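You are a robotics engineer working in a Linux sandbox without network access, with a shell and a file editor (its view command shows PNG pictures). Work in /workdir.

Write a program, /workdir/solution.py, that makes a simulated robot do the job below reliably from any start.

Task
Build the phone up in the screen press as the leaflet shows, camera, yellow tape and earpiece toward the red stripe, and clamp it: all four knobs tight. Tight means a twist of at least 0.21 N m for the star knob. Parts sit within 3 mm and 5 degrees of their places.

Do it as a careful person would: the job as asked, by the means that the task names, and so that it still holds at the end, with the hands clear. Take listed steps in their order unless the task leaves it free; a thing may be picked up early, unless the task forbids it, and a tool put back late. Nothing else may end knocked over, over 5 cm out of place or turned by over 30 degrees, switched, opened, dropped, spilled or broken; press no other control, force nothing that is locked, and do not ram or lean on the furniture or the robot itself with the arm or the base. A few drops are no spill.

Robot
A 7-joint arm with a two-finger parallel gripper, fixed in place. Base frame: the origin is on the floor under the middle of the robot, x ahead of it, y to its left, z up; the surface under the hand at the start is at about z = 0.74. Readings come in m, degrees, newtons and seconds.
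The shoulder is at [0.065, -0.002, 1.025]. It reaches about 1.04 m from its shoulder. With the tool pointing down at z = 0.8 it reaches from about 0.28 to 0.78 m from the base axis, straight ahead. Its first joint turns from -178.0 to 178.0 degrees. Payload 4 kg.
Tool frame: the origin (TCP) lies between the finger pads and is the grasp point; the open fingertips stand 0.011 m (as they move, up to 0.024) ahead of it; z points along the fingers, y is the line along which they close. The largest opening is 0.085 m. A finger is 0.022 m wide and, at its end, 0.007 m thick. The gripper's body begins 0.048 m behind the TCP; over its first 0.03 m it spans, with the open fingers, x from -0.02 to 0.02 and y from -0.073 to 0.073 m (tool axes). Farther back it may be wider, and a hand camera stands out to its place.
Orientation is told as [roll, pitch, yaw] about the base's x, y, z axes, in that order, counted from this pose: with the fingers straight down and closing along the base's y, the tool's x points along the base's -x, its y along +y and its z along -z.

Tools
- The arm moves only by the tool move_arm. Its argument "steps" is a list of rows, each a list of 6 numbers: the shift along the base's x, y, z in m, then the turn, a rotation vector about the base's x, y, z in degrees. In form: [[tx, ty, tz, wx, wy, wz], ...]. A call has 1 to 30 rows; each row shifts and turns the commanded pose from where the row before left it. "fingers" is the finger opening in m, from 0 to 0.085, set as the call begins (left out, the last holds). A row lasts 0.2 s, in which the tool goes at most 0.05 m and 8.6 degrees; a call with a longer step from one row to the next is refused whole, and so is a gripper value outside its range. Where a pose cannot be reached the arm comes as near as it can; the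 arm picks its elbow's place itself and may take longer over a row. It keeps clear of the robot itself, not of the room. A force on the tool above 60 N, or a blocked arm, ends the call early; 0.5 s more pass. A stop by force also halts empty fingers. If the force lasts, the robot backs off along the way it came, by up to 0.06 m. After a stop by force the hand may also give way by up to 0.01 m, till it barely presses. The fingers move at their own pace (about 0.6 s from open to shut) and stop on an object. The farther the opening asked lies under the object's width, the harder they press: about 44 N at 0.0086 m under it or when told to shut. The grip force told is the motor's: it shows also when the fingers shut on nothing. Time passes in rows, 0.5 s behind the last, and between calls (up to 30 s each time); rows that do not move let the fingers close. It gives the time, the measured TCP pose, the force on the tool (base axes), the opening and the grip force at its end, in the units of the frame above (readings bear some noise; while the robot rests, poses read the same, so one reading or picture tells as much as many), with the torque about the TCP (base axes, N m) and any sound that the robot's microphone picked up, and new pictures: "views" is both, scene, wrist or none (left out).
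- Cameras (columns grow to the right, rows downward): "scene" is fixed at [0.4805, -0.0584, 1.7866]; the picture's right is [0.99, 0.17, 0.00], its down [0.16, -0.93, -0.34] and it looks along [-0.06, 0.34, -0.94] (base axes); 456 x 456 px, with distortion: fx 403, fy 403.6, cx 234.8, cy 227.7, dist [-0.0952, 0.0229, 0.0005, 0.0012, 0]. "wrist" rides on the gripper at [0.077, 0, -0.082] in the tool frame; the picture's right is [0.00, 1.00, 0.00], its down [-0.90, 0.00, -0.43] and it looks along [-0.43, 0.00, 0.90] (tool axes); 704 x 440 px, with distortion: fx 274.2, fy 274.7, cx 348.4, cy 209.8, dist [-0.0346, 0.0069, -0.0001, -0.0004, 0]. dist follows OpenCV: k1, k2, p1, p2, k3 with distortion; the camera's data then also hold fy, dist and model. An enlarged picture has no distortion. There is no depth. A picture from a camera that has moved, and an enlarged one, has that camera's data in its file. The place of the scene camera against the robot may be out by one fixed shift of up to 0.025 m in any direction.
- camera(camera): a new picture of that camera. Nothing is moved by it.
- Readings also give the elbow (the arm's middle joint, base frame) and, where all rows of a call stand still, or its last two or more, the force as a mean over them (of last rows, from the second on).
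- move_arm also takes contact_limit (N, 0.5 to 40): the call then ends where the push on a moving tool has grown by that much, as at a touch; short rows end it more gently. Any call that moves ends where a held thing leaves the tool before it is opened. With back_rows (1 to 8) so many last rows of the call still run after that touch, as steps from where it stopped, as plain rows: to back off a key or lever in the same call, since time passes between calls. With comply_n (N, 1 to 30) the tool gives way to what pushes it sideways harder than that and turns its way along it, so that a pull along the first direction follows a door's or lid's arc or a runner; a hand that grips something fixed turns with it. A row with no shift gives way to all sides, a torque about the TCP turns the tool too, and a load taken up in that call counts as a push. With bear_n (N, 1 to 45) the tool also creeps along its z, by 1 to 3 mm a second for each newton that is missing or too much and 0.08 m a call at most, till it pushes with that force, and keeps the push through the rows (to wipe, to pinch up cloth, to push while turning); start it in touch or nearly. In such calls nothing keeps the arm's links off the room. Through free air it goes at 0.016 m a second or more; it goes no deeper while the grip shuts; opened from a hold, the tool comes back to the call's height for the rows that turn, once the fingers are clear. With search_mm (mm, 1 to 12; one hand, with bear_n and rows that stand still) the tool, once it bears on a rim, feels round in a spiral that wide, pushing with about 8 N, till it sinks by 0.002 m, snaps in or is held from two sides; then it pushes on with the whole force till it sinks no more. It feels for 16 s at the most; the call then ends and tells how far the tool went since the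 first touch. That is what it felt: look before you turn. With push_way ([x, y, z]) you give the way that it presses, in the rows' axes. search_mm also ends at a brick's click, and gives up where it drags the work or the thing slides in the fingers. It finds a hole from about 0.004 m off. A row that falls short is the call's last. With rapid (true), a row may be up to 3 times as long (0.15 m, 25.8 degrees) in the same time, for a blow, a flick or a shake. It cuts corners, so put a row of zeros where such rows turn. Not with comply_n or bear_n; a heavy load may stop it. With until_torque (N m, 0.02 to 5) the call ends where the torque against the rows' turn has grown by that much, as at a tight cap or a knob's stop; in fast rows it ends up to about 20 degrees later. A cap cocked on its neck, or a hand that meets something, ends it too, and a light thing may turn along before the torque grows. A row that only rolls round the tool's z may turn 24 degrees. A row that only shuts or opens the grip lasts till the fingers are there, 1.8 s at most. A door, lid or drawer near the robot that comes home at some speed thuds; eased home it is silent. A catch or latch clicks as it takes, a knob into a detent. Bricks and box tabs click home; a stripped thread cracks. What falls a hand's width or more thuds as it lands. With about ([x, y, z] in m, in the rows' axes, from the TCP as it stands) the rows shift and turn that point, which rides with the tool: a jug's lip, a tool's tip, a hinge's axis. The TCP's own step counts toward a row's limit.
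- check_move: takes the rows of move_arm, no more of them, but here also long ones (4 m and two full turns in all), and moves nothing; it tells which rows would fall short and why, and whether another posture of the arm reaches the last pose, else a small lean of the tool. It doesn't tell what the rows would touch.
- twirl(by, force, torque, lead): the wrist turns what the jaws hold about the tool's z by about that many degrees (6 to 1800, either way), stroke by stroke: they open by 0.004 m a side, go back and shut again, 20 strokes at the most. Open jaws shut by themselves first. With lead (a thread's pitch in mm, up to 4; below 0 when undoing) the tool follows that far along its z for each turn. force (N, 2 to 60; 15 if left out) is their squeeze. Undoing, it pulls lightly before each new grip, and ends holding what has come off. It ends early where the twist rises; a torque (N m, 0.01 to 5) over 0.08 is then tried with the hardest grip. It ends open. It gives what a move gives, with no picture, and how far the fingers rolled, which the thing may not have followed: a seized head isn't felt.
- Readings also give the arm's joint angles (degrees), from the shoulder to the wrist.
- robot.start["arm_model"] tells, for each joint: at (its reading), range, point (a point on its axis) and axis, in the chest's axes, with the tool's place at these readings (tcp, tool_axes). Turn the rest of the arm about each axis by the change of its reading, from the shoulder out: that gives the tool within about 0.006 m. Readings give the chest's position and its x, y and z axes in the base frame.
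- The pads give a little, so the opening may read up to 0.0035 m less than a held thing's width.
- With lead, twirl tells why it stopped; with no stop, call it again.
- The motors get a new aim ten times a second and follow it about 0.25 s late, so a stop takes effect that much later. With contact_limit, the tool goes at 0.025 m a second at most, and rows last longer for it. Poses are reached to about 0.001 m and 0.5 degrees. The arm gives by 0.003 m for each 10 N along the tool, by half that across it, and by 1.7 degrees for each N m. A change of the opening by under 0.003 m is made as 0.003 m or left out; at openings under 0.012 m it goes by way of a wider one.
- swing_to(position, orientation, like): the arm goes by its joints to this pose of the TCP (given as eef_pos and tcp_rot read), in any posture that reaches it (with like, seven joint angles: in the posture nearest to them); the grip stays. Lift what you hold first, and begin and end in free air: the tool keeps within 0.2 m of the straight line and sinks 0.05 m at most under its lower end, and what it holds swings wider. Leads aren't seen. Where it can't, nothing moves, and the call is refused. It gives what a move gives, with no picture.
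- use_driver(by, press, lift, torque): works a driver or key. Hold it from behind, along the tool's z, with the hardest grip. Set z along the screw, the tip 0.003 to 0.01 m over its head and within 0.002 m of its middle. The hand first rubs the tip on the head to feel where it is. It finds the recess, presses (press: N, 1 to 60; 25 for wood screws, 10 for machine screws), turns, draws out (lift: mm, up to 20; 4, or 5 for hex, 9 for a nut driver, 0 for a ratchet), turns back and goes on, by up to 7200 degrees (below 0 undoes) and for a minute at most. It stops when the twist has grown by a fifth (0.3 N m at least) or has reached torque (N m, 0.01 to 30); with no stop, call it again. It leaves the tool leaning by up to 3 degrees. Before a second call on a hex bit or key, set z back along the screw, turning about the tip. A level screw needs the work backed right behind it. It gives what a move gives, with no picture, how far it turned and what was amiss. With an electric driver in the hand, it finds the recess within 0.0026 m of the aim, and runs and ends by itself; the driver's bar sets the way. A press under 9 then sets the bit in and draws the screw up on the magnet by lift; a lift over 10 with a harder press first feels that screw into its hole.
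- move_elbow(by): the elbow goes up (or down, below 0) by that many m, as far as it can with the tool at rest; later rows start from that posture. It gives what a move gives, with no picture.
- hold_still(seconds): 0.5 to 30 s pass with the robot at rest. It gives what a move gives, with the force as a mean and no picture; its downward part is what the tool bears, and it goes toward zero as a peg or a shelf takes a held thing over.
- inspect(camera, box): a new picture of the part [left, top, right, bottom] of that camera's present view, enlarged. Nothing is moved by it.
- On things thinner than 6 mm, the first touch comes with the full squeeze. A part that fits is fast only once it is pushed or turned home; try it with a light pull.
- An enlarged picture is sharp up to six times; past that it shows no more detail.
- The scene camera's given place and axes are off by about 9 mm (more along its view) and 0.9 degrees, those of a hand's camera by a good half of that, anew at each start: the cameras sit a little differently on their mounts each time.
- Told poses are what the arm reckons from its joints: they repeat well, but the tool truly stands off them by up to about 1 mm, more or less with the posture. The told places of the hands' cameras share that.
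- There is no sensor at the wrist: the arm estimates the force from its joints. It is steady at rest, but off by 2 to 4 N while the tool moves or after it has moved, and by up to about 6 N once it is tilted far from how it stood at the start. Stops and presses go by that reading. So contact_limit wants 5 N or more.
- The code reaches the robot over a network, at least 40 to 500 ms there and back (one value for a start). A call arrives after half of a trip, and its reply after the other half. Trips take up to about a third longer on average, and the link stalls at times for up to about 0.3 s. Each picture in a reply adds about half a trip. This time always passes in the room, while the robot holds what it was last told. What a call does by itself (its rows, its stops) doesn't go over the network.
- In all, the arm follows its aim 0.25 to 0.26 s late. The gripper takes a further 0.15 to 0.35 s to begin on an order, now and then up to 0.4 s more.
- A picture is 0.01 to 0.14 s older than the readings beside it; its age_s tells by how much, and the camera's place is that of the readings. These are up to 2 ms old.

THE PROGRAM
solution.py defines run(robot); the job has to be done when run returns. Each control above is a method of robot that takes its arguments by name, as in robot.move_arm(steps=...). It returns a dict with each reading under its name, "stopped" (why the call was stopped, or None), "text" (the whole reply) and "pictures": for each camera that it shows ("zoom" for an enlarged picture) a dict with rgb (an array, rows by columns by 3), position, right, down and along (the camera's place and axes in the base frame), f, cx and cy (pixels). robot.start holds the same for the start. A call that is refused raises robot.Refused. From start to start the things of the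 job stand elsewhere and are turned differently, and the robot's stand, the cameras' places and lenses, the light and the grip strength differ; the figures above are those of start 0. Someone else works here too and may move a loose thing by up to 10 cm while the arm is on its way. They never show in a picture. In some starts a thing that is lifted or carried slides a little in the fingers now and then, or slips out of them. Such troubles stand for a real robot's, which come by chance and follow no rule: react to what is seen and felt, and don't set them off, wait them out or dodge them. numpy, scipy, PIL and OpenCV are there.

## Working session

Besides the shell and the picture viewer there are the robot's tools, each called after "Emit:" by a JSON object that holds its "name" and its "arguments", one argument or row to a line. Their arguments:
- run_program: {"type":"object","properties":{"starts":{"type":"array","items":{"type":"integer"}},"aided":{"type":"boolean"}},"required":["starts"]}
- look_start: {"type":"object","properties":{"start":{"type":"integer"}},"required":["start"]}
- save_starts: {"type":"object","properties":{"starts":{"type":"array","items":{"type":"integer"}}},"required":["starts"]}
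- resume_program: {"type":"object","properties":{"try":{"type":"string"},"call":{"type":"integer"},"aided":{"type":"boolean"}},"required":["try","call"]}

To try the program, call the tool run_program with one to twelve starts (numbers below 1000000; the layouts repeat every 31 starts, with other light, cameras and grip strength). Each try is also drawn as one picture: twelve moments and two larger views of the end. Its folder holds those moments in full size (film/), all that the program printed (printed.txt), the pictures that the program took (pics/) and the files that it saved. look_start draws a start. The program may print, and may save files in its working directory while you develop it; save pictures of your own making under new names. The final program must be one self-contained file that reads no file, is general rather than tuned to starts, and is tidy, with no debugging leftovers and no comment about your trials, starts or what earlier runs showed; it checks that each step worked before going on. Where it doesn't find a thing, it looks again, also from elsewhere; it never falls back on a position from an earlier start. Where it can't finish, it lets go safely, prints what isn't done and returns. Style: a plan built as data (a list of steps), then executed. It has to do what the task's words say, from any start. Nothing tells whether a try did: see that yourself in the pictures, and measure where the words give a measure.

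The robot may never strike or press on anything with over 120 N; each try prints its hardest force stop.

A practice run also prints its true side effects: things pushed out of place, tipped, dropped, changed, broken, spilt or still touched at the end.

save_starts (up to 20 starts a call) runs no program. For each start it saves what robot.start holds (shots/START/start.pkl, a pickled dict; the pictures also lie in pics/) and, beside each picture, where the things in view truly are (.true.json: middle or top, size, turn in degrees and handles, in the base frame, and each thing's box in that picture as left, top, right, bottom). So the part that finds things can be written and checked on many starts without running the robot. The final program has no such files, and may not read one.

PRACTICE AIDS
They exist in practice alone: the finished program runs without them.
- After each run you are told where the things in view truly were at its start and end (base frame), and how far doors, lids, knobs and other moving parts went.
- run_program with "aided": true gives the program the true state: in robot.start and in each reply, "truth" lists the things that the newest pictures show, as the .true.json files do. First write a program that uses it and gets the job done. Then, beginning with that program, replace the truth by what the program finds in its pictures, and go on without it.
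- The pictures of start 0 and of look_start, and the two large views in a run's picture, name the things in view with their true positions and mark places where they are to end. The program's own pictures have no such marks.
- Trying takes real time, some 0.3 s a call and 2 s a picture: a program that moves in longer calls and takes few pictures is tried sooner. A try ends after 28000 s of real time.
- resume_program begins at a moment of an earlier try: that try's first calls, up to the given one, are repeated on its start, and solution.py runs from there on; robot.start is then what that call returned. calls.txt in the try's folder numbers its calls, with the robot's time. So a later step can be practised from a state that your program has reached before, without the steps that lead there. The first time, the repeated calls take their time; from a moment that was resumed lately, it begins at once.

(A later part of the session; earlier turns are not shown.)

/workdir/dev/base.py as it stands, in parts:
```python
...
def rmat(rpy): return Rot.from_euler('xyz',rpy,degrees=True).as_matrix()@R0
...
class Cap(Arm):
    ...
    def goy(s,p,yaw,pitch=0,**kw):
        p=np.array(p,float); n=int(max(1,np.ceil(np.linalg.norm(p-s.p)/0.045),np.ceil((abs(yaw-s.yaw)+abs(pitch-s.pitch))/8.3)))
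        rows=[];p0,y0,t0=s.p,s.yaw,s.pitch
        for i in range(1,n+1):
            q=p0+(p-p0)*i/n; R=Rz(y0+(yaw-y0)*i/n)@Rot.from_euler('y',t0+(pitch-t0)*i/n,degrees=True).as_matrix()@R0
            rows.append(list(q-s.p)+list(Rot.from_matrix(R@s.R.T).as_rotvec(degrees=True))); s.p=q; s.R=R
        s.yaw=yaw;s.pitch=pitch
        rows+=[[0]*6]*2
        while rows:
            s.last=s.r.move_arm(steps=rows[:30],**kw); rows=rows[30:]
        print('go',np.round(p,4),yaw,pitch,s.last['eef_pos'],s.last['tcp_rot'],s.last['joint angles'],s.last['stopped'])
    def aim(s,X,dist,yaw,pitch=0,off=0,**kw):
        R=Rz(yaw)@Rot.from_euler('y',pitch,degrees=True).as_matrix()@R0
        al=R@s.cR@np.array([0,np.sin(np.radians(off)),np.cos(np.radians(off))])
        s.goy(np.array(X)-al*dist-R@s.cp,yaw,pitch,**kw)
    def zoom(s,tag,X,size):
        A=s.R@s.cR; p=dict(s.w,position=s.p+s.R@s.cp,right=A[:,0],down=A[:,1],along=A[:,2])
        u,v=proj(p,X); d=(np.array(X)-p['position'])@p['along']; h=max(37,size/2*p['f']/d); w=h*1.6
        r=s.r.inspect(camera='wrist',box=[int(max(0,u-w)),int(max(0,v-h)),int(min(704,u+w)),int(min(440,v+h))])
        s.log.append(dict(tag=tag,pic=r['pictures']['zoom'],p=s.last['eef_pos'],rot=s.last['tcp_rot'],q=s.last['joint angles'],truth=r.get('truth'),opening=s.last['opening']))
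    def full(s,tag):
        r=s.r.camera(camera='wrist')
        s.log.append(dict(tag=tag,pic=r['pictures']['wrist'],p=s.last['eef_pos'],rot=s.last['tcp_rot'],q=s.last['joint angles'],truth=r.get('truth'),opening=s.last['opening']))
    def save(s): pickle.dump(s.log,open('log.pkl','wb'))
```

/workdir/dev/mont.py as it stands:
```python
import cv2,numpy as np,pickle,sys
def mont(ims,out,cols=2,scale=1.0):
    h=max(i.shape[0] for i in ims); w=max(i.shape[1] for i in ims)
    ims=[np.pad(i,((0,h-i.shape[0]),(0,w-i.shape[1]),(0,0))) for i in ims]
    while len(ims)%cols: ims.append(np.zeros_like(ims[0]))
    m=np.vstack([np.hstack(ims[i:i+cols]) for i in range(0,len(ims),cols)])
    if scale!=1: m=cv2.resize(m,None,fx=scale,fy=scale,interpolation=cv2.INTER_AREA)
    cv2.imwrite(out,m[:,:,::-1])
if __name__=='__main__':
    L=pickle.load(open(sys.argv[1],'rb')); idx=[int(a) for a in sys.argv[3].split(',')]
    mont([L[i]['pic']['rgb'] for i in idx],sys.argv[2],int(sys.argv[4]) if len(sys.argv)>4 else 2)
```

View /workdir/dev/m.png

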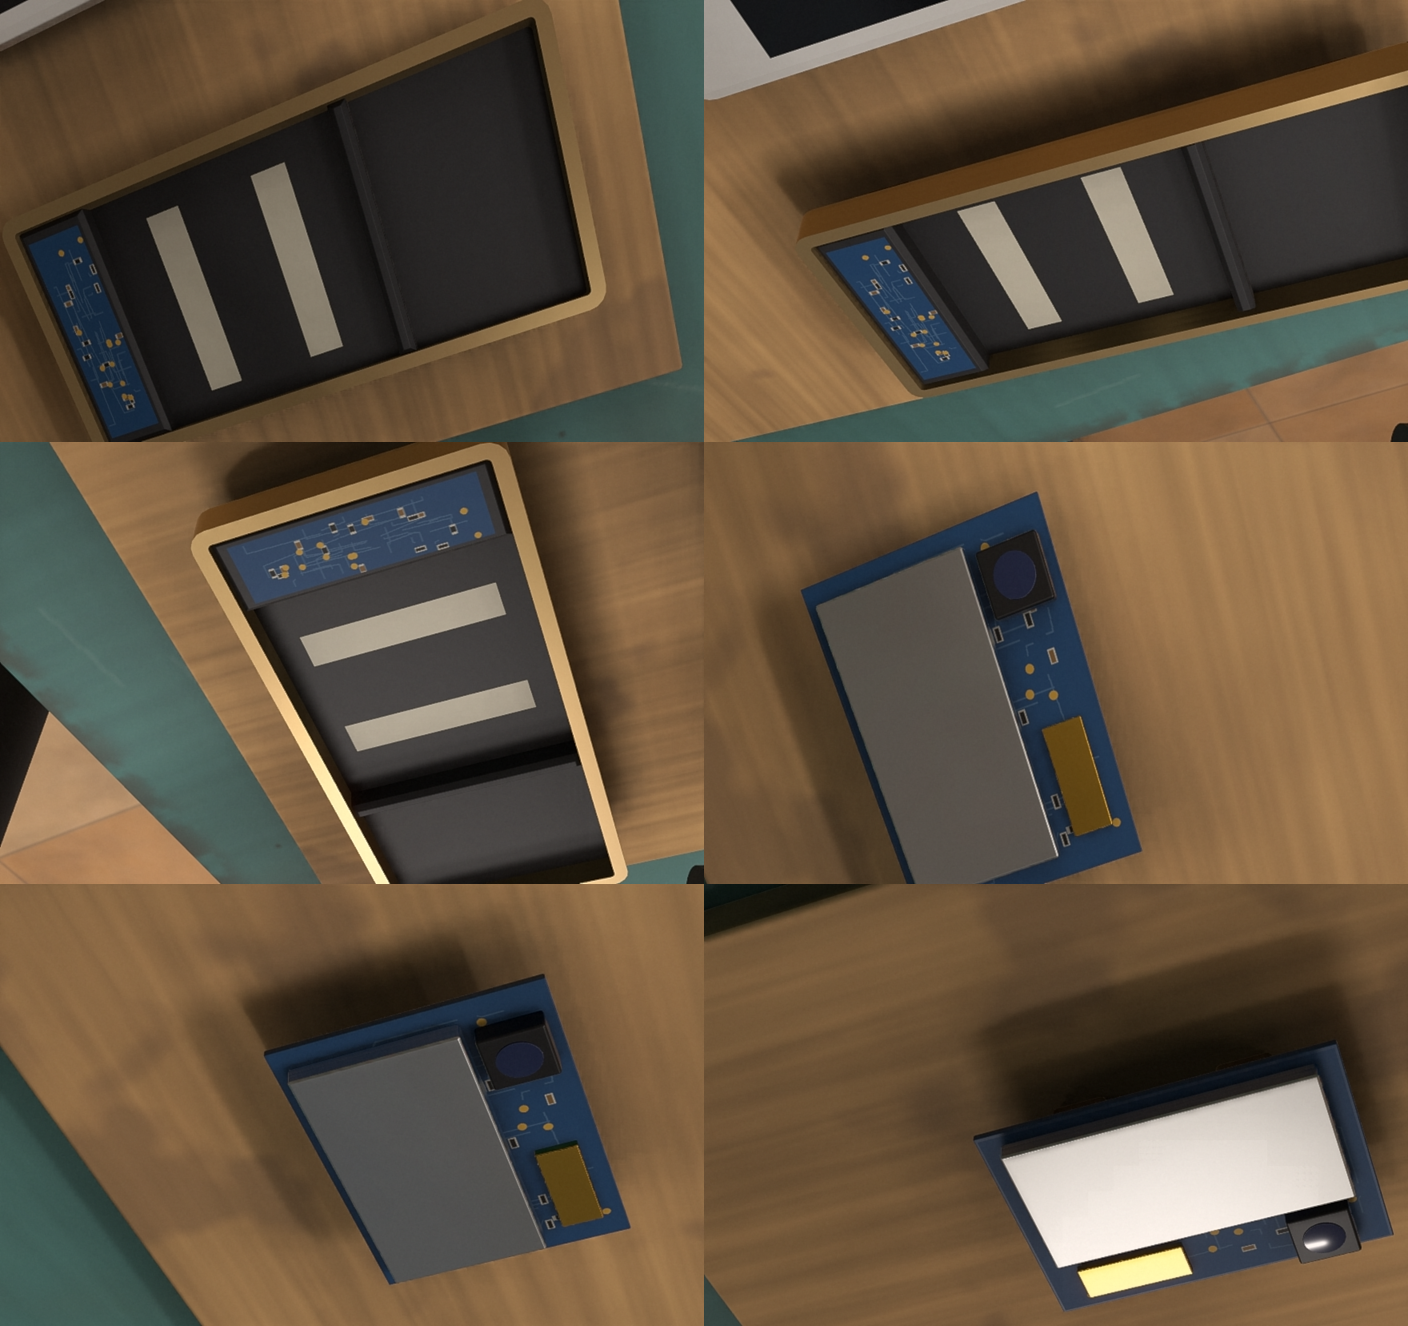

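```bash
cd /workdir; python3 - <<'EOF'
s=open('dev/base.py').read()
s=s.replace("""        p=np.array(p,float); n=int(max(1,np.ceil(np.linalg.norm(p-s.p)/0.045),np.ceil((abs(yaw""","""        s.p=np.array(s.last['eef_pos']); s.R=rmat(s.last['tcp_rot'])
        p=np.array(p,float); n=int(max(1,np.ceil(np.linalg.norm(p-s.p)/0.045),np.ceil((abs(yaw""")
s=s.replace("""        print('go',np.round(p,4),yaw,pitch,s.last['eef_pos'],s.last['tcp_rot'],s.last['joint angles'],s.last['stopped'])""","""        s.p=np.array(s.last['eef_pos']); s.R=rmat(s.last['tcp_rot'])
        er=Rot.from_matrix(s.R@R.T).magnitude()*57.3
        if np.linalg.norm(s.p-p)>0.003 or er>1 or s.last['stopped']:
            print('OFF',np.round(p,4),yaw,pitch,s.last['eef_pos'],s.last['tcp_rot'],s.last['joint angles'],s.last['stopped'])
            s.pitch=s.last['tcp_rot'][1]; s.yaw+=(s.last['tcp_rot'][2]-s.yaw+180)%360-180""")
open('dev/base.py','w').write(s)
EOF
cat dev/base.py > solution.py; cat >> solution.py <<'EOF'
def run(robot):
    a=Cap(robot)
    P=[0.495,0.373,0.76]
    for yaw,pitch in ((-50,0),(-50,-20),(-10,-20),(-95,0),(-140,0),(-140,20),(-185,0),(-230,10),(-275,0)):
        a.aim(P,0.27,yaw,pitch,off=-8); a.zoom('press',P,0.2)
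    a.goy(a.p,-143,0); print(robot.move_elbow(by=0.3)['text'])
    for tag,X,sz in (('housing',[0.224,0.453,0.76],0.11),('board',[0.16,0.588,0.758],0.07),('battery',[0.248,0.654,0.758],0.08),('screen',[0.296,0.507,0.758],0.11),('pad',[0.368,0.561,0.76],0.11)):
        for yaw,off,pitch in ((-143,-25,0),(-53,0,-20),(30,8,-30)):
            a.aim(X,0.17 if pitch==0 else 0.2,yaw,pitch,off=off); a.zoom(tag,X,sz)
    a.goy(a.p+[0,0,0.1],-143,0)
    for tag,X,views in (('stop43',[0.44,0.233,0.746],((-143,-25,0),(-53,10,-30),(-233,10,-30),(-143,10,-30),(-310,10,-30))),('stop0',[0.728,0.164,0.759],((-143,-25,0),(-10,10,-30),(-60,10,-30),(-90,10,-10))),('knob',[0.611,0.015,0.75],((-143,-25,0),(-80,10,-35),(-20,10,-35))),('spacer',[0.54,0.049,0.745],((-143,-25,0),(-80,10,-30)))):
        for yaw,off,pitch in views:
            a.goy(a.p*[1,1,0]+[0,0,0.9],a.yaw,a.pitch)
            a.goy([X[0],X[1],0.9],yaw,0)
            a.aim(X,0.16 if pitch==0 else 0.2,yaw,pitch,off=off); a.zoom(tag,X,0.03)
    a.goy(a.p*[1,1,0]+[0,0,0.9],a.yaw,a.pitch)
    a.aim([0.643,0.24,0.761],0.2,-135,0,off=-20); a.zoom('bars',[0.643,0.24,0.761],0.14)
    a.aim([0.643,0.24,0.761],0.22,-30,-25,off=0); a.zoom('bars',[0.643,0.24,0.761],0.14)
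    a.aim([0.62,0.08,0.761],0.25,-135,0,off=-10); a.zoom('rail',[0.62,0.08,0.761],0.16)
    a.aim([0.62,0.08,0.761],0.25,-45,-20,off=-10); a.zoom('rail',[0.62,0.08,0.761],0.16)
    a.full('full')
    a.save()
    a.goy([0.5,0.37,0.9],-90,0)
    for d in ([0,0,0],[0,0,0],[.0002,0,0],[.0002,0,0],[.0002,0,0],[-.0002,0,0],[-.0002,0,0],[-.0005,0,0],[0,.0005,0],[0,0,.0005],[0,0,-.0005],[0,0,-.02],[0,0,.02],[0.05,0,0],[-.05,0,0]):
        r=robot.move_arm(steps=[d+[0,0,0]]); print(d,r['t'],r['eef_pos'],r['tcp_rot'],r['wrist_force'])
EOF
```

```text
(no output)
```

Emit:
{"name": "run_program", "arguments": {
  "starts": [0],
  "aided": true
}}

```text
start 0: the program ran to its end; ended at 240 s after 133 calls; force stops 0; side effects: none; picture: runs/007_start0/film.png
truly, at the start (base frame, m): gold phone housing middle [0.224, 0.453, 0.76], turned -53.0 degrees; blue logic board middle [0.16, 0.588, 0.758], turned -53.0 degrees; flat phone battery middle [0.248, 0.654, 0.758], turned -53.0 degrees; new phone screen middle [0.296, 0.507, 0.758], turned -53.0 degrees; orange pressure pad middle [0.368, 0.561, 0.76], turned -53.0 degrees; blue corner stop middle [0.686, 0.339, 0.751], turned 125.0 degrees; blue corner stop middle [0.725, -0.015, 0.751], turned -98.0 degrees; blue corner stop middle [0.44, 0.233, 0.746], turned -54.0 degrees; blue corner stop middle [0.728, 0.164, 0.759], turned -168.0 degrees; clamp bar middle [0.624, 0.26, 0.761], turned -45.0 degrees; clamp bar middle [0.663, 0.22, 0.761], turned -45.0 degrees; yellow spacer middle [0.537, 0.495, 0.745], turned -157.0 degrees; yellow spacer middle [0.615, 0.454, 0.745], turned -51.0 degrees; yellow spacer middle [0.54, 0.049, 0.745], turned 53.0 degrees; yellow spacer middle [0.472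, 0.114, 0.745], turned 92.0 degrees; star knob middle [0.893, 0.102, 0.75], turned -105.0 degrees
truly, at the end (base frame, m): gold phone housing middle [0.224, 0.453, 0.76], turned -53.0 degrees; blue logic board middle [0.16, 0.588, 0.758], turned -53.0 degrees; flat phone battery middle [0.248, 0.654, 0.758], turned -53.0 degrees; new phone screen middle [0.296, 0.507, 0.758], turned -53.0 degrees; orange pressure pad middle [0.368, 0.561, 0.76], turned -53.0 degrees; blue corner stop middle [0.686, 0.339, 0.751], turned 125.0 degrees; blue corner stop middle [0.725, -0.015, 0.751], turned -98.0 degrees; blue corner stop middle [0.44, 0.233, 0.746], turned -54.0 degrees; blue corner stop middle [0.728, 0.164, 0.759], turned -168.0 degrees; clamp bar middle [0.624, 0.26, 0.761], turned -45.0 degrees; clamp bar middle [0.663, 0.22, 0.761], turned -45.0 degrees; yellow spacer middle [0.537, 0.495, 0.745], turned -157.0 degrees; yellow spacer middle [0.615, 0.454, 0.745], turned -51.0 degrees; yellow spacer middle [0.54, 0.049, 0.745], turned 53.0 degrees; yellow spacer middle [0.472, 0.114, 0.745], turned 92.0 degrees; star knob middle [0.893, 0.102, 0.75], turned -105.0 degrees
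t: 28.4
eef_pos: [0.4945, 0.3678, 0.9359]
tcp_rot: [0.2, 0.0, -143.1]
wrist_force: [0.7, 0.0, -0.6]
wrist_torque: [-0.02, 0.05, -0.16]
opening: 0.0853
gripper_force: 0.0
joint angles: [52.1, 41.1, 23.2, 69.2, -15.5, 72.6, 7.4]
elbow: [0.2361, 0.2158, 1.3402]
out of reach, approached as far as the arm can: row 1
chest position: [-0.0001, -0.0, 1.0248]
chest axes: [[1.0, 0.0, 0.0], [0.0, 1.0, 0.0], [0.0, 0.0, 1.0]]
OFF [0.2227 0.6885 0.8472] -53 -20 [0.2078, 0.6507, 0.8452] [0.3, -10.9, -91.6] [78.3, 79.1, 12.1, 2.3, -9.6, 109.3, 11.1] None
OFF [0.5001 0.2775 0.7961] -143 -30 [0.5002, 0.2803, 0.8071] [-1.9, -30.1, -142.4] [48.4, 72.1, 51.3, 46.7, -38.8, 105.4, 24.6] None
OFF [0.5002 0.2803 0.9   ] -142.4 -30.1 [0.5, 0.2765, 0.8887] [1.6, -29.9, -143.2] [49.5, 66.5, 54.3, 43.9, -35.2, 112.3, 24.2] None
OFF [0.7285 0.2176 0.9   ] -90 -10 [0.7273, 0.2169, 0.8763] [0.2, -9.7, -89.6] [21.6, 77.7, -38.1, 1.8, 47.2, 104.2, 69.7] None
[0, 0, 0] 228.6 [0.5001, 0.3699, 0.9002] [0.0, -0.1, -89.7] [-0.2, 0.9, -0.1]
[0, 0, 0] 229.4 [0.5001, 0.3699, 0.9001] [0.0, -0.1, -89.7] [-0.1, 0.8, -0.2]
[0.0002, 0, 0] 230.2 [0.5001, 0.3699, 0.9001] [0.0, -0.1, -89.7] [-0.1, 0.8, -0.2]
[0.0002, 0, 0] 231.0 [0.5001, 0.3699, 0.9001] [0.0, -0.1, -89.7] [-0.1, 0.9, -0.2]
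[0.0002, 0, 0] 231.8 [0.5001, 0.3699, 0.9001] [0.0, -0.1, -89.7] [-0.1, 0.8, -0.2]
[-0.0002, 0, 0] 232.6 [0.5001, 0.3699, 0.9001] [0.0, -0.1, -89.7] [-0.2, 0.8, -0.2]
[-0.0002, 0, 0] 233.4 [0.5001, 0.3699, 0.9001] [0.0, -0.1, -89.7] [-0.2, 0.8, -0.1]
[-0.0005, 0, 0] 234.2 [0.5001, 0.3699, 0.9001] [0.0, -0.1, -89.7] [-0.2, 0.8, -0.2]
[0, 0.0005, 0] 235.0 [0.4999, 0.371, 0.9003] [0.0, -0.1, -89.7] [-0.3, -0.3, -0.1]
[0, 0, 0.0005] 235.8 [0.4998, 0.371, 0.9001] [0.0, -0.1, -89.7] [-0.2, -0.3, 0.0]
[0, 0, -0.0005] 236.7 [0.4999, 0.3709, 0.9002] [0.0, -0.1, -89.7] [-0.2, -0.3, 0.0]
[0, 0, -0.02] 237.5 [0.4994, 0.3706, 0.8804] [0.0, -0.1, -89.7] [-0.4, 0.6, 1.0]
[0, 0, 0.02] 238.3 [0.4991, 0.3702, 0.8998] [0.0, 0.0, -89.8] [0.1, 0.1, -0.6]
[0.05, 0, 0] 239.2 [0.549, 0.3698, 0.9001] [-0.1, -0.1, -89.7] [-0.1, 0.1, -0.3]
[-0.05, 0, 0] 240.0 [0.4998, 0.3697, 0.9003] [0.2, -0.1, -89.8] [0.4, 0.4, -0.3]
```

```bash
cd /workdir; python3 -c "
import pickle
L=pickle.load(open('runs/007_start0/log.pkl','rb'))
print([(i,l['tag']) for i,l in enumerate(L)])
"; python3 dev/mont.py runs/007_start0/log.pkl dev/m.png 24,25,26,27,29,30
```

```text
[(0, 'press'), (1, 'press'), (2, 'press'), (3, 'press'), (4, 'press'), (5, 'press'), (6, 'press'), (7, 'press'), (8, 'press'), (9, 'housing'), (10, 'housing'), (11, 'housing'), (12, 'board'), (13, 'board'), (14, 'board'), (15, 'battery'), (16, 'battery'), (17, 'battery'), (18, 'screen'), (19, 'screen'), (20, 'screen'), (21, 'pad'), (22, 'pad'), (23, 'pad'), (24, 'stop43'), (25, 'stop43'), (26, 'stop43'), (27, 'stop43'), (28, 'stop43'), (29, 'stop0'), (30, 'stop0'), (31, 'stop0'), (32, 'stop0'), (33, 'knob'), (34, 'knob'), (35, 'knob'), (36, 'spacer'), (37, 'spacer'), (38, 'bars'), (39, 'bars'), (40, 'rail'), (41, 'rail'), (42, 'full')]
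```

View /workdir/dev/m.png

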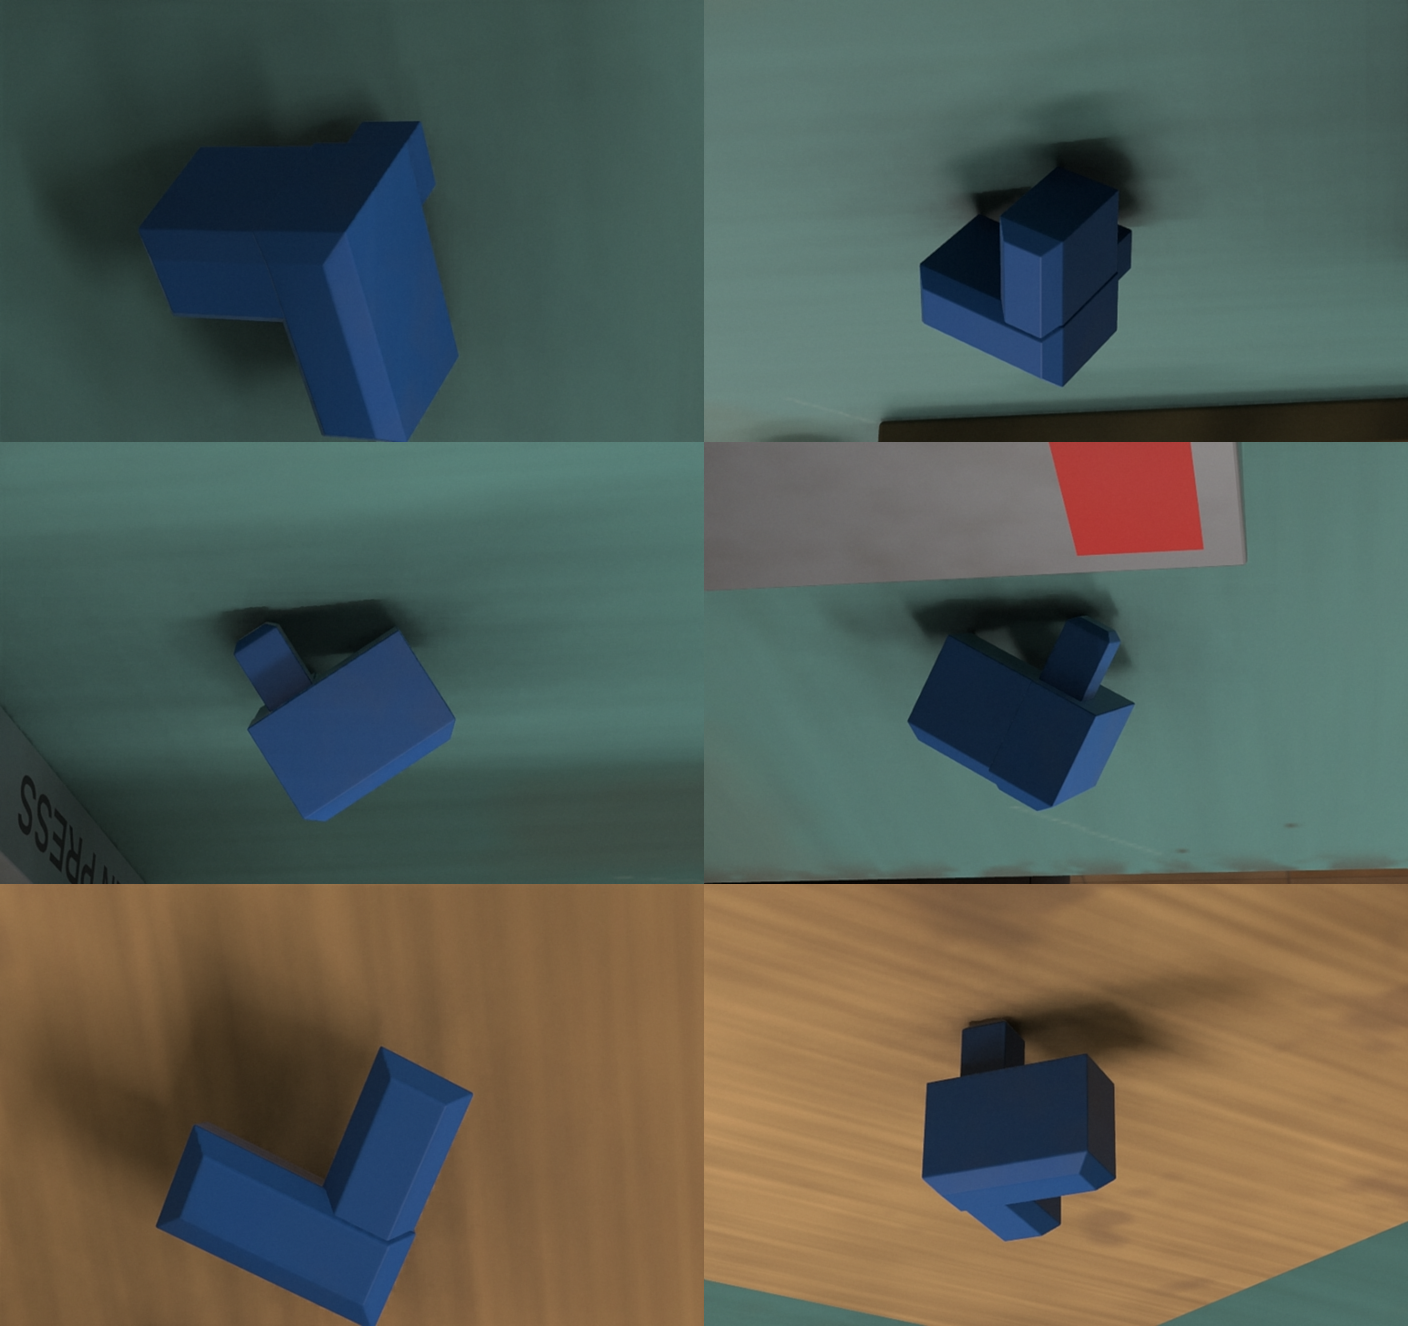

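```bash
cd /workdir; python3 dev/mont.py runs/007_start0/log.pkl dev/m.png 33,34,36,37,38,41;  python3 dev/mont.py runs/007_start0/log.pkl dev/m2.png 14,15,17,18,20,23
```

```text
(no output)
```

View /workdir/dev/m.png

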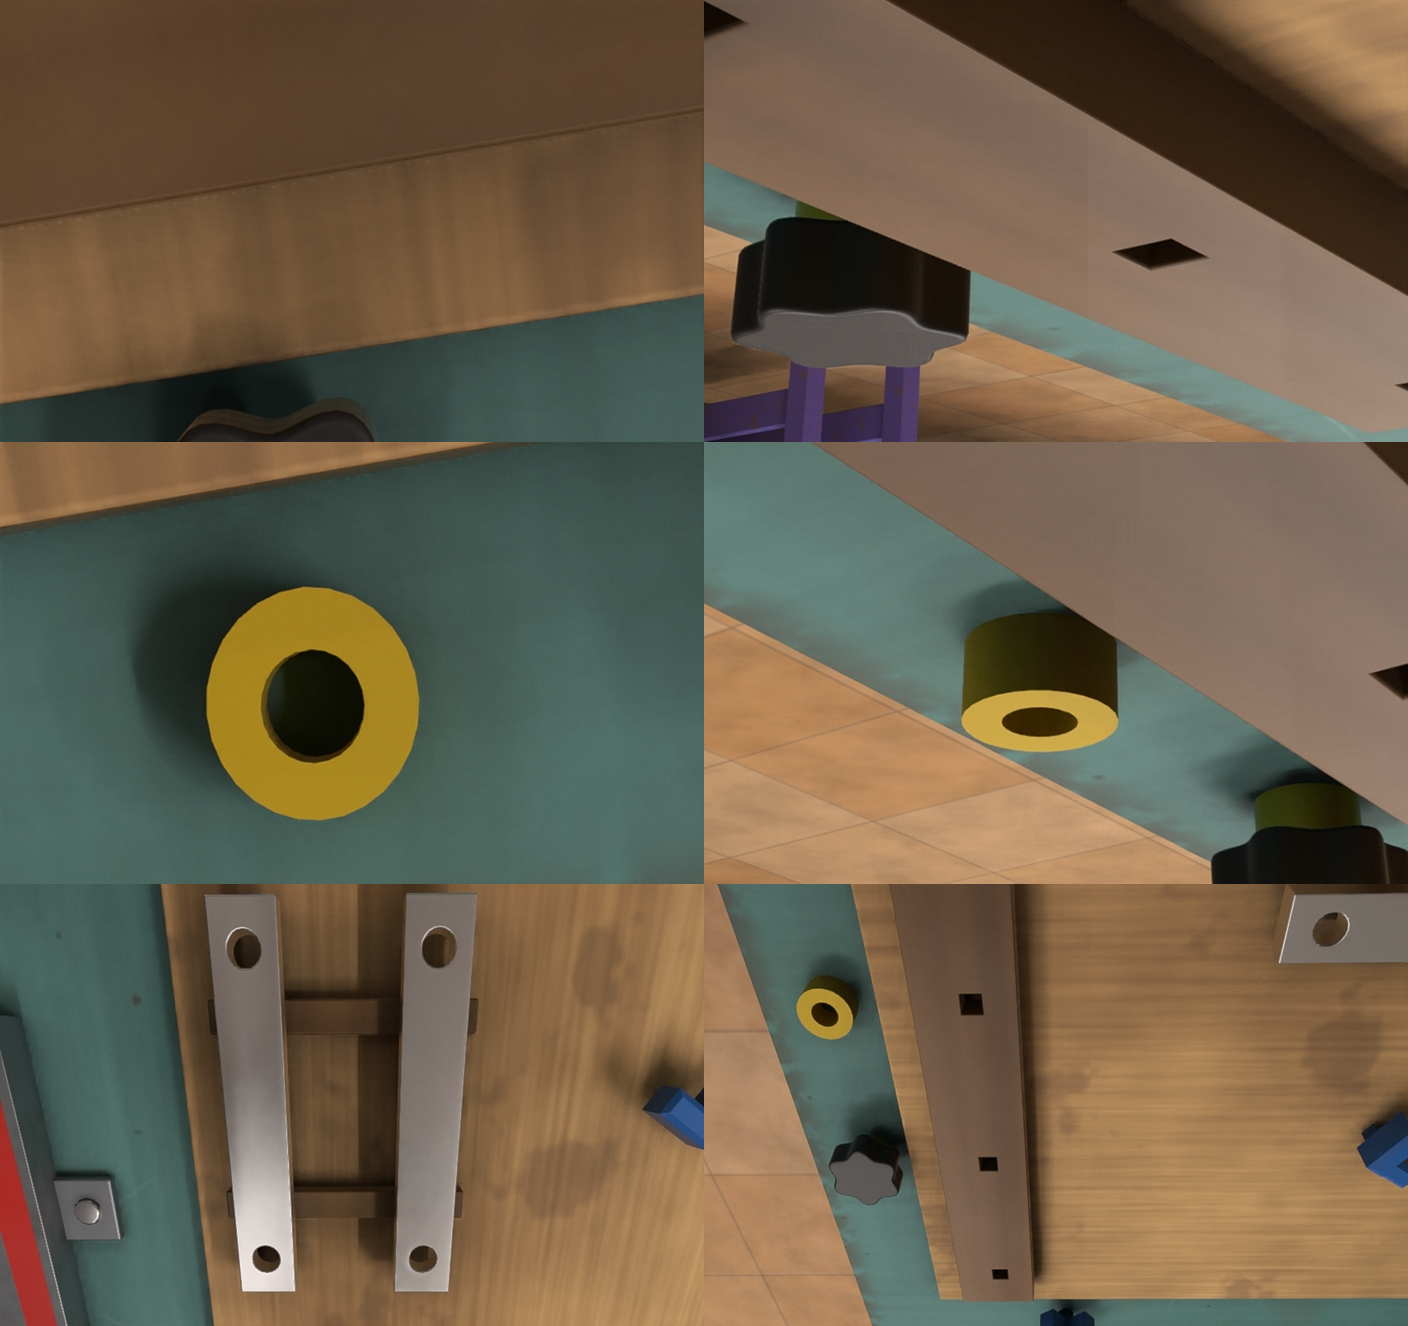

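View /workdir/dev/m2.png

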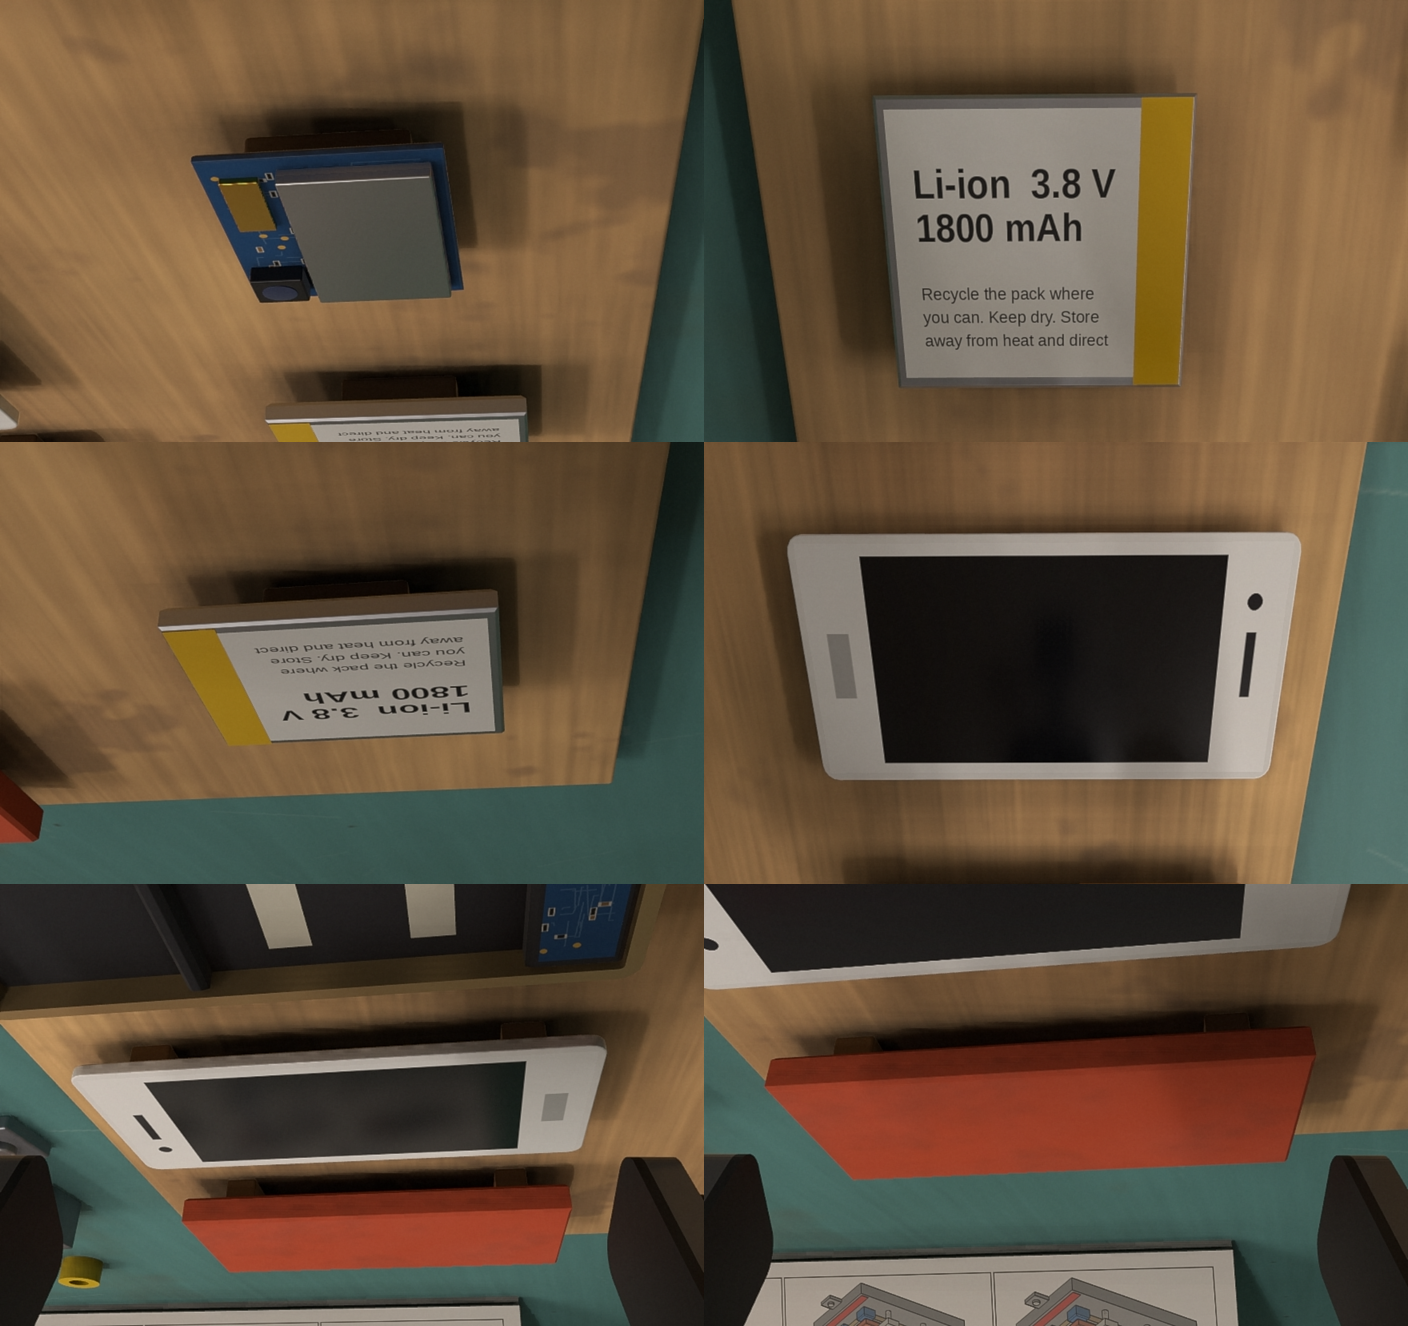

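```bash
mkdir -p /workdir/src; cd /workdir; cat > dev/meas1.py <<'EOF'
import pickle,numpy as np,cv2
from scipy.optimize import least_squares
from scipy.spatial.transform import Rotation as Rot
L=pickle.load(open('runs/007_start0/log.pkl','rb'))
L0=pickle.load(open('runs/006_start0/log.pkl','rb'))
def A(p): 
    return Rot.from_matrix(np.stack([p['right'],p['down'],p['along']],1)).as_matrix()
def proj(p,X,c=np.zeros(6)):
    R=A(p); t=p['position']+R@c[:3]; R=R@Rot.from_rotvec(c[3:]).as_matrix()
    d=(np.atleast_2d(X)-t)@R
    return d[:,:2]/d[:,2:]*p['f']+[p['cx'],p['cy']]
def hit(p,uv,z,c=np.zeros(6)):
    R=A(p); t=p['position']+R@c[:3]; R=R@Rot.from_rotvec(c[3:]).as_matrix()
    r=R@np.array([(uv[0]-p['cx'])/p['f'],(uv[1]-p['cy'])/p['f'],1]); return t+r*(z-t[2])/r[2]
def tri(obs,c):
    X=hit(*obs[0],0.76,c)
    r=least_squares(lambda X:np.concatenate([proj(p,X,c)[0]-uv for p,uv in obs]),X); return r.x,np.abs(r.fun).max()
if __name__=='__main__':
    p=L0[3]['pic']
    pts={'h1':(901-704,225),'h2':(1182-704,201),'h3':(926-704,345),'h4':(1181-704,326),'r1':(1213-704,133),'r2':(1240-704,131),'r3':(1230-704,372),'r4':(1207-704,374),'c1':(822-704,158),'c2':(1249-704,121),'c3':(1236-704,377),'c4':(886-704,401)}
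    q=L0[1]['pic']
    pts2={'h1':(354,62),'h2':(377,338),'h3':(200,76),'h4':(251,347),'r1':(435,357),'r2':(436,376),'r3':(206,392),'r4':(202,373),'c2':(442,380),'c3':(200,397),'c4':(106,8)}
    q3=L0[8]['pic']
    pts3={'h1':(258,721-442),'h2':(521,621-442),'h3':(319,805-442),'h4':(555,730-442),'r1':(538,548-442),'r2':(567,536-442),'r3':(615,755-442),'r4':(592,762-442),'c1':(171,688-442),'c2':(576,523-442),'c3':(624,757-442),'c4':(302,852-442)}
    for k in pts:
        obs=[(p,pts[k]),(q3,pts3[k])]+([(q,pts2[k])] if k in pts2 else [])
        print(k,*tri(obs,np.zeros(6)))
    for k,o in {'s1':[(p,(948-704,218)),(q,(400,162)),(q3,(298,735-442))],'s2':[(p,(1115-704,204)),(q,(408,317)),(q3,(449,685-442))],'s3':[(p,(984-704,418)),(q,(149,186)),(q3,(386,870-442))],'s4':[(p,(1125-704,409)),(q,(186,336)),(q3,(514,837-442))]}.items():
        print(k,*tri(o,np.zeros(6)))
EOF
python3 dev/meas1.py
```

```text
h1 [0.45030208 0.42800845 0.76232149] 3.075508834114771
h2 [0.54144932 0.33760792 0.76205503] 2.70338769926002
h3 [0.40518002 0.38269533 0.76218174] 1.7774091435699404
h4 [0.49623631 0.29195865 0.76239025] 1.4660402404617798
r1 [0.57112129 0.34859443 0.76244321] 2.8188795839312206
r2 [0.57911074 0.34075125 0.76275769] 2.8873323747021686
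r3 [0.49382106 0.25488341 0.76349025] 1.5158691466972414
r4 [0.48563065 0.26310133 0.76353068] 1.3101354588948766
c1 [0.45088031 0.47257316 0.75679758] 0.2646619892877027
c2 [0.58430535 0.34016315 0.76135411] 2.1373978710664687
c3 [0.49348964 0.24901619 0.76211979] 0.7753851650512615
c4 [0.3627322  0.37938885 0.76155898] 1.433970443530427
s1 [0.4831194  0.4150044  0.80578311] 3.9969279504742303
s2 [0.52731435 0.37093722 0.8075334 ] 3.25648887277913
s3 [0.41831476 0.34929104 0.80746639] 3.684407241948236
s4 [0.46284597 0.30548776 0.80853175] 2.802871068787397
```

```bash
cd /workdir; python3 - <<'EOF'
import pickle,numpy as np,cv2,json
for i in range(20):
    d=pickle.load(open(f'shots/{i}/start.pkl','rb'))
    s=f"{i:2d} sh {d['arm_model']['point'][1]} ch {d['chest position'][2]} "
    for c in ('scene','wrist'):
        p=d['pictures'][c]; im=p['rgb'].astype(float)+1
        a=np.log(im[...,0]/im[...,1]); b=np.log(im[...,2]/im[...,1])
        m=(a<-0.3)&(b<0.1)&(b>-0.4)
        s+=f" {c} tab {np.median(a[m]):.2f} {np.median(b[m]):.2f} G{np.median(im[...,1][m]):.0f} f{p['f']:.0f}"
    p=d['pictures']['wrist']
    print(s,p['rgb'].shape,np.round(p['position']-d['eef_pos'],3),d['eef_pos'])
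ims=[cv2.imread(f'shots/{i}/pics/000_scene.png') for i in range(6,18)]
cv2.imwrite('dev/m.png',cv2.resize(np.vstack([np.hstack(ims[k:k+4]) for k in (0,4,8)]),None,fx=.85,fy=.85,interpolation=cv2.INTER_AREA))
EOF
```

```text
 0 sh [0.0648, -0.0024, 0.0] ch 1.0248  scene tab -0.35 -0.08 G96 f403 wrist tab -0.37 -0.08 G93 f274 (440, 704, 3) [-0.076 -0.001  0.082] [0.2339, 0.3672, 1.0819]
 1 sh [0.0631, -0.0044, 0.0] ch 1.0248  scene tab -0.41 -0.07 G125 f565 wrist tab -0.34 -0.15 G138 f274 (440, 704, 3) [-0.077  0.001  0.082] [0.3674, 0.2766, 1.0736]
 2 sh [0.0644, -0.0031, 0.0] ch 1.0246  scene tab -0.37 -0.11 G137 f430 wrist tab -0.36 -0.09 G129 f274 (440, 704, 3) [-0.077  0.001  0.082] [0.3124, 0.3725, 1.0531]
 3 sh [0.062, -0.005, 0.0] ch 1.0247  scene tab -0.38 -0.13 G89 f459 wrist tab -0.34 -0.12 G111 f274 (440, 704, 3) [-0.077 -0.     0.082] [0.4911, -0.0768, 1.0098]
 4 sh [0.0652, -0.0015, 0.0] ch 1.0248  scene tab -0.40 -0.10 G126 f557 wrist tab -0.39 -0.13 G92 f274 (440, 704, 3) [-0.077  0.001  0.082] [0.1839, 0.4213, 1.087]
 5 sh [0.0649, -0.0022, 0.0] ch 1.0247  scene tab -0.38 -0.10 G138 f412 wrist tab -0.42 -0.06 G108 f274 (440, 704, 3) [-0.077  0.     0.082] [0.2298, 0.3976, 1.0301]
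 6 sh [0.0582, -0.005, 0.0] ch 1.0249  scene tab -0.33 -0.09 G128 f468 wrist tab -0.32 -0.11 G132 f274 (440, 704, 3) [-0.077  0.     0.082] [0.4084, 0.1441, 1.082]
 7 sh [0.0579, -0.005, 0.0] ch 1.0248  scene tab -0.41 -0.04 G99 f565 wrist tab -0.37 -0.05 G124 f274 (440, 704, 3) [-0.077  0.001  0.082] [0.4379, 0.1413, 1.0764]
 8 sh [0.0572, -0.0046, 0.0] ch 1.0248  scene tab -0.32 -0.14 G97 f565 wrist tab -0.34 -0.15 G109 f274 (440, 704, 3) [-0.077 -0.001  0.082] [0.5024, 0.0323, 1.0175]
 9 sh [0.062, -0.005, 0.0] ch 1.0247  scene tab -0.38 -0.08 G91 f444 wrist tab -0.34 -0.08 G128 f274 (440, 704, 3) [-0.077  0.001  0.082] [0.3934, 0.2456, 1.0104]
10 sh [0.0647, -0.0025, 0.0] ch 1.0248  scene tab -0.37 -0.05 G108 f448 wrist tab -0.36 -0.06 G105 f274 (440, 704, 3) [-0.077 -0.     0.082] [0.2594, 0.3805, 1.0115]
11 sh [0.0642, -0.0033, 0.0] ch 1.0247  scene tab -0.42 -0.03 G111 f551 wrist tab -0.41 -0.04 G112 f274 (440, 704, 3) [-0.077  0.001  0.082] [0.3188, 0.3313, 1.0443]
12 sh [0.0654, -0.0004, 0.0] ch 1.0248  scene tab -0.35 -0.15 G106 f466 wrist tab -0.38 -0.14 G97 f274 (440, 704, 3) [-0.078 -0.     0.082] [0.0789, 0.4528, 1.0098]
13 sh [0.0612, -0.0052, 0.0] ch 1.0246  scene tab -0.34 -0.08 G135 f430 wrist tab -0.35 -0.07 G162 f274 (440, 704, 3) [-0.077  0.     0.082] [0.5297, -0.1139, 1.0077]
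14 sh [0.065, -0.0019, 0.0] ch 1.0248  scene tab -0.36 -0.14 G118 f470 wrist tab -0.33 -0.15 G129 f274 (440, 704, 3) [-0.077 -0.     0.082] [0.2014, 0.4129, 1.0404]
15 sh [0.0652, -0.0015, 0.0] ch 1.0248  scene tab -0.35 -0.14 G112 f386 wrist tab -0.37 -0.15 G112 f274 (440, 704, 3) [-0.077  0.001  0.082] [0.1564, 0.3421, 1.0995]
16 sh [0.0592, -0.0053, 0.0] ch 1.0247  scene tab -0.37 -0.06 G129 f565 wrist tab -0.33 -0.10 G134 f274 (440, 704, 3) [-0.077 -0.     0.082] [0.4331, 0.1739, 1.0663]
17 sh [0.0561, -0.0037, 0.0] ch 1.0248  scene tab -0.37 -0.07 G121 f565 wrist tab -0.38 -0.04 G136 f274 (440, 704, 3) [-0.076  0.     0.082] [0.4595, 0.0184, 1.0681]
18 sh [0.0642, -0.0034, 0.0] ch 1.0246  scene tab -0.37 -0.13 G135 f408 wrist tab -0.38 -0.12 G109 f274 (440, 704, 3) [-0.077  0.     0.082] [0.3145, 0.3348, 1.0797]
19 sh [0.0644, -0.0031, 0.0] ch 1.0249  scene tab -0.32 -0.17 G126 f565 wrist tab -0.32 -0.19 G110 f274 (440, 704, 3) [-0.076 -0.     0.082] [0.3164, 0.3282, 1.1041]
```

View /workdir/dev/m.png

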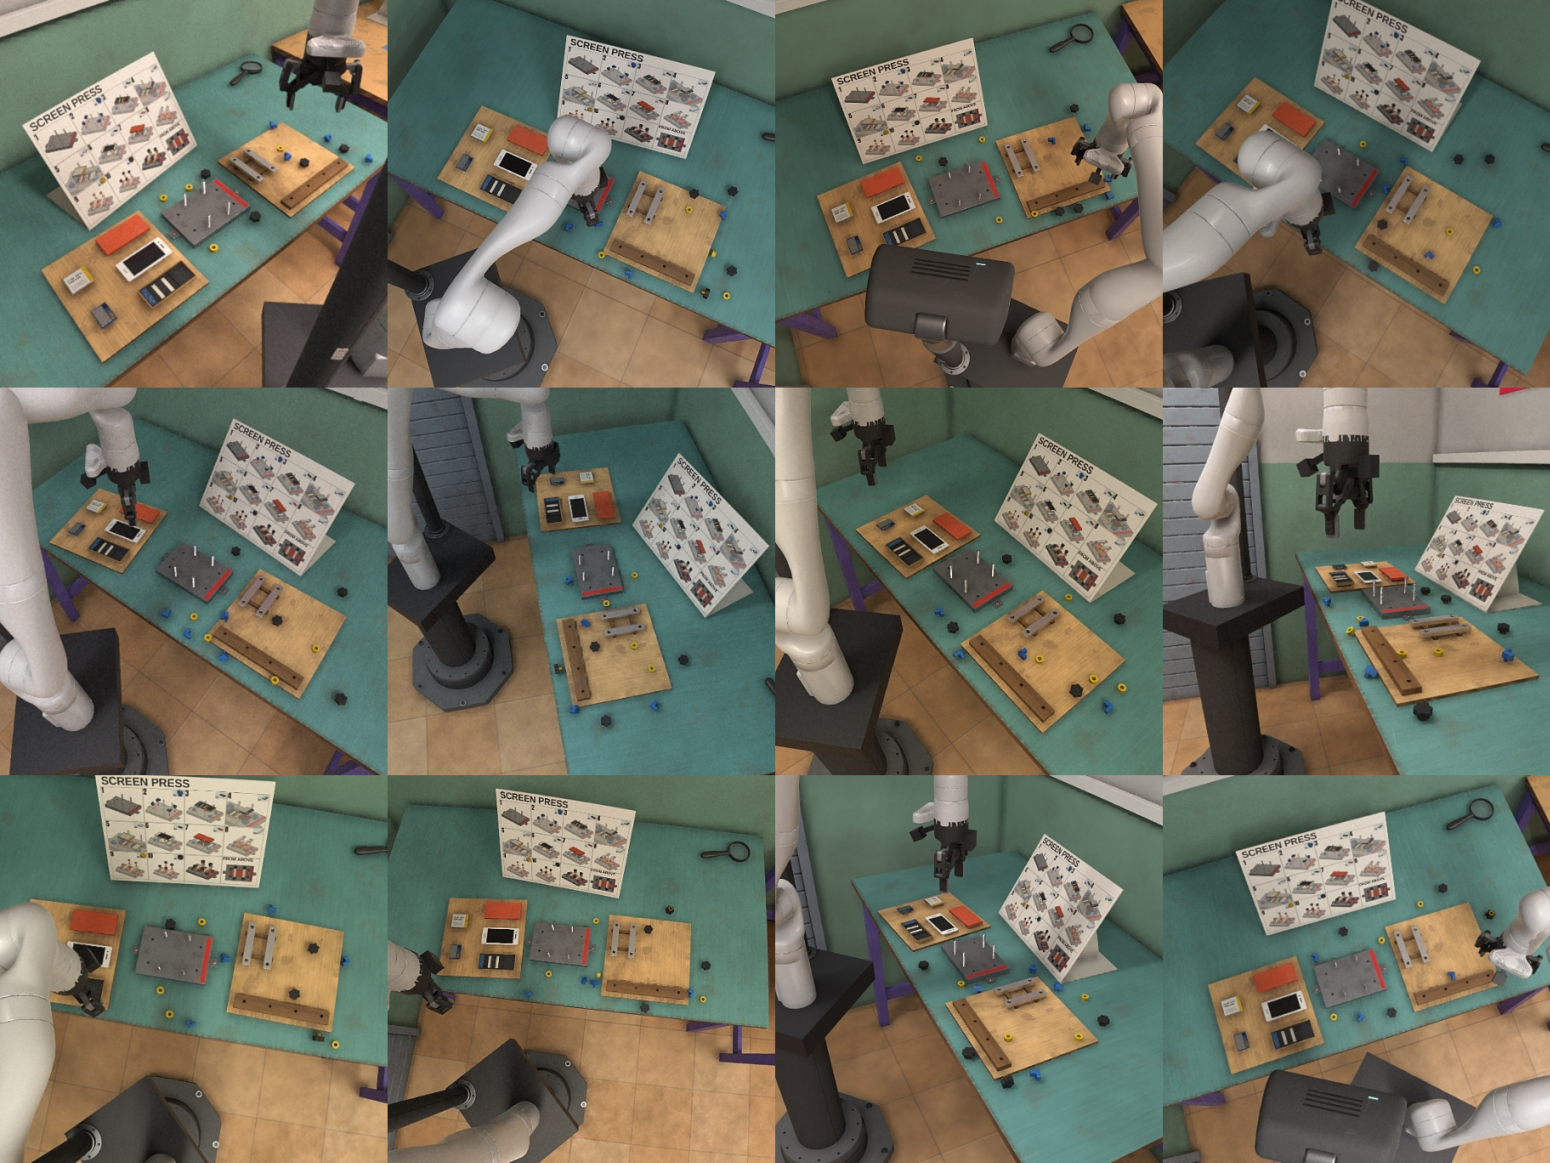

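```bash
cd /workdir; cat dev/base.py > solution.py; cat >> solution.py <<'EOF'
def run(robot):
    a=Cap(robot); s=robot.start['pictures']['scene']; out=[]
    X=np.array([0.58,-0.05,1.0]); d=X-s['position']; az=np.degrees(np.arctan2(d[1],d[0])); print(az,s['position'])
    for yaw,w in ((az-180,0.085),(az-180,0.021),(az-180,0.055),(az-270,0.021)):
        a.goy(X,yaw,0,fingers=w)
        u,v=proj(s,X+[0,0,0.11])
        r=robot.inspect(camera='scene',box=[int(u-70),int(v-70),int(u+70),int(v+70)])
        out.append(dict(pic=r['pictures']['zoom'],p=a.p,R=a.R,opening=a.last['opening']))
    pickle.dump(out,open('log.pkl','wb'))
EOF
```

```text
(no output)
```

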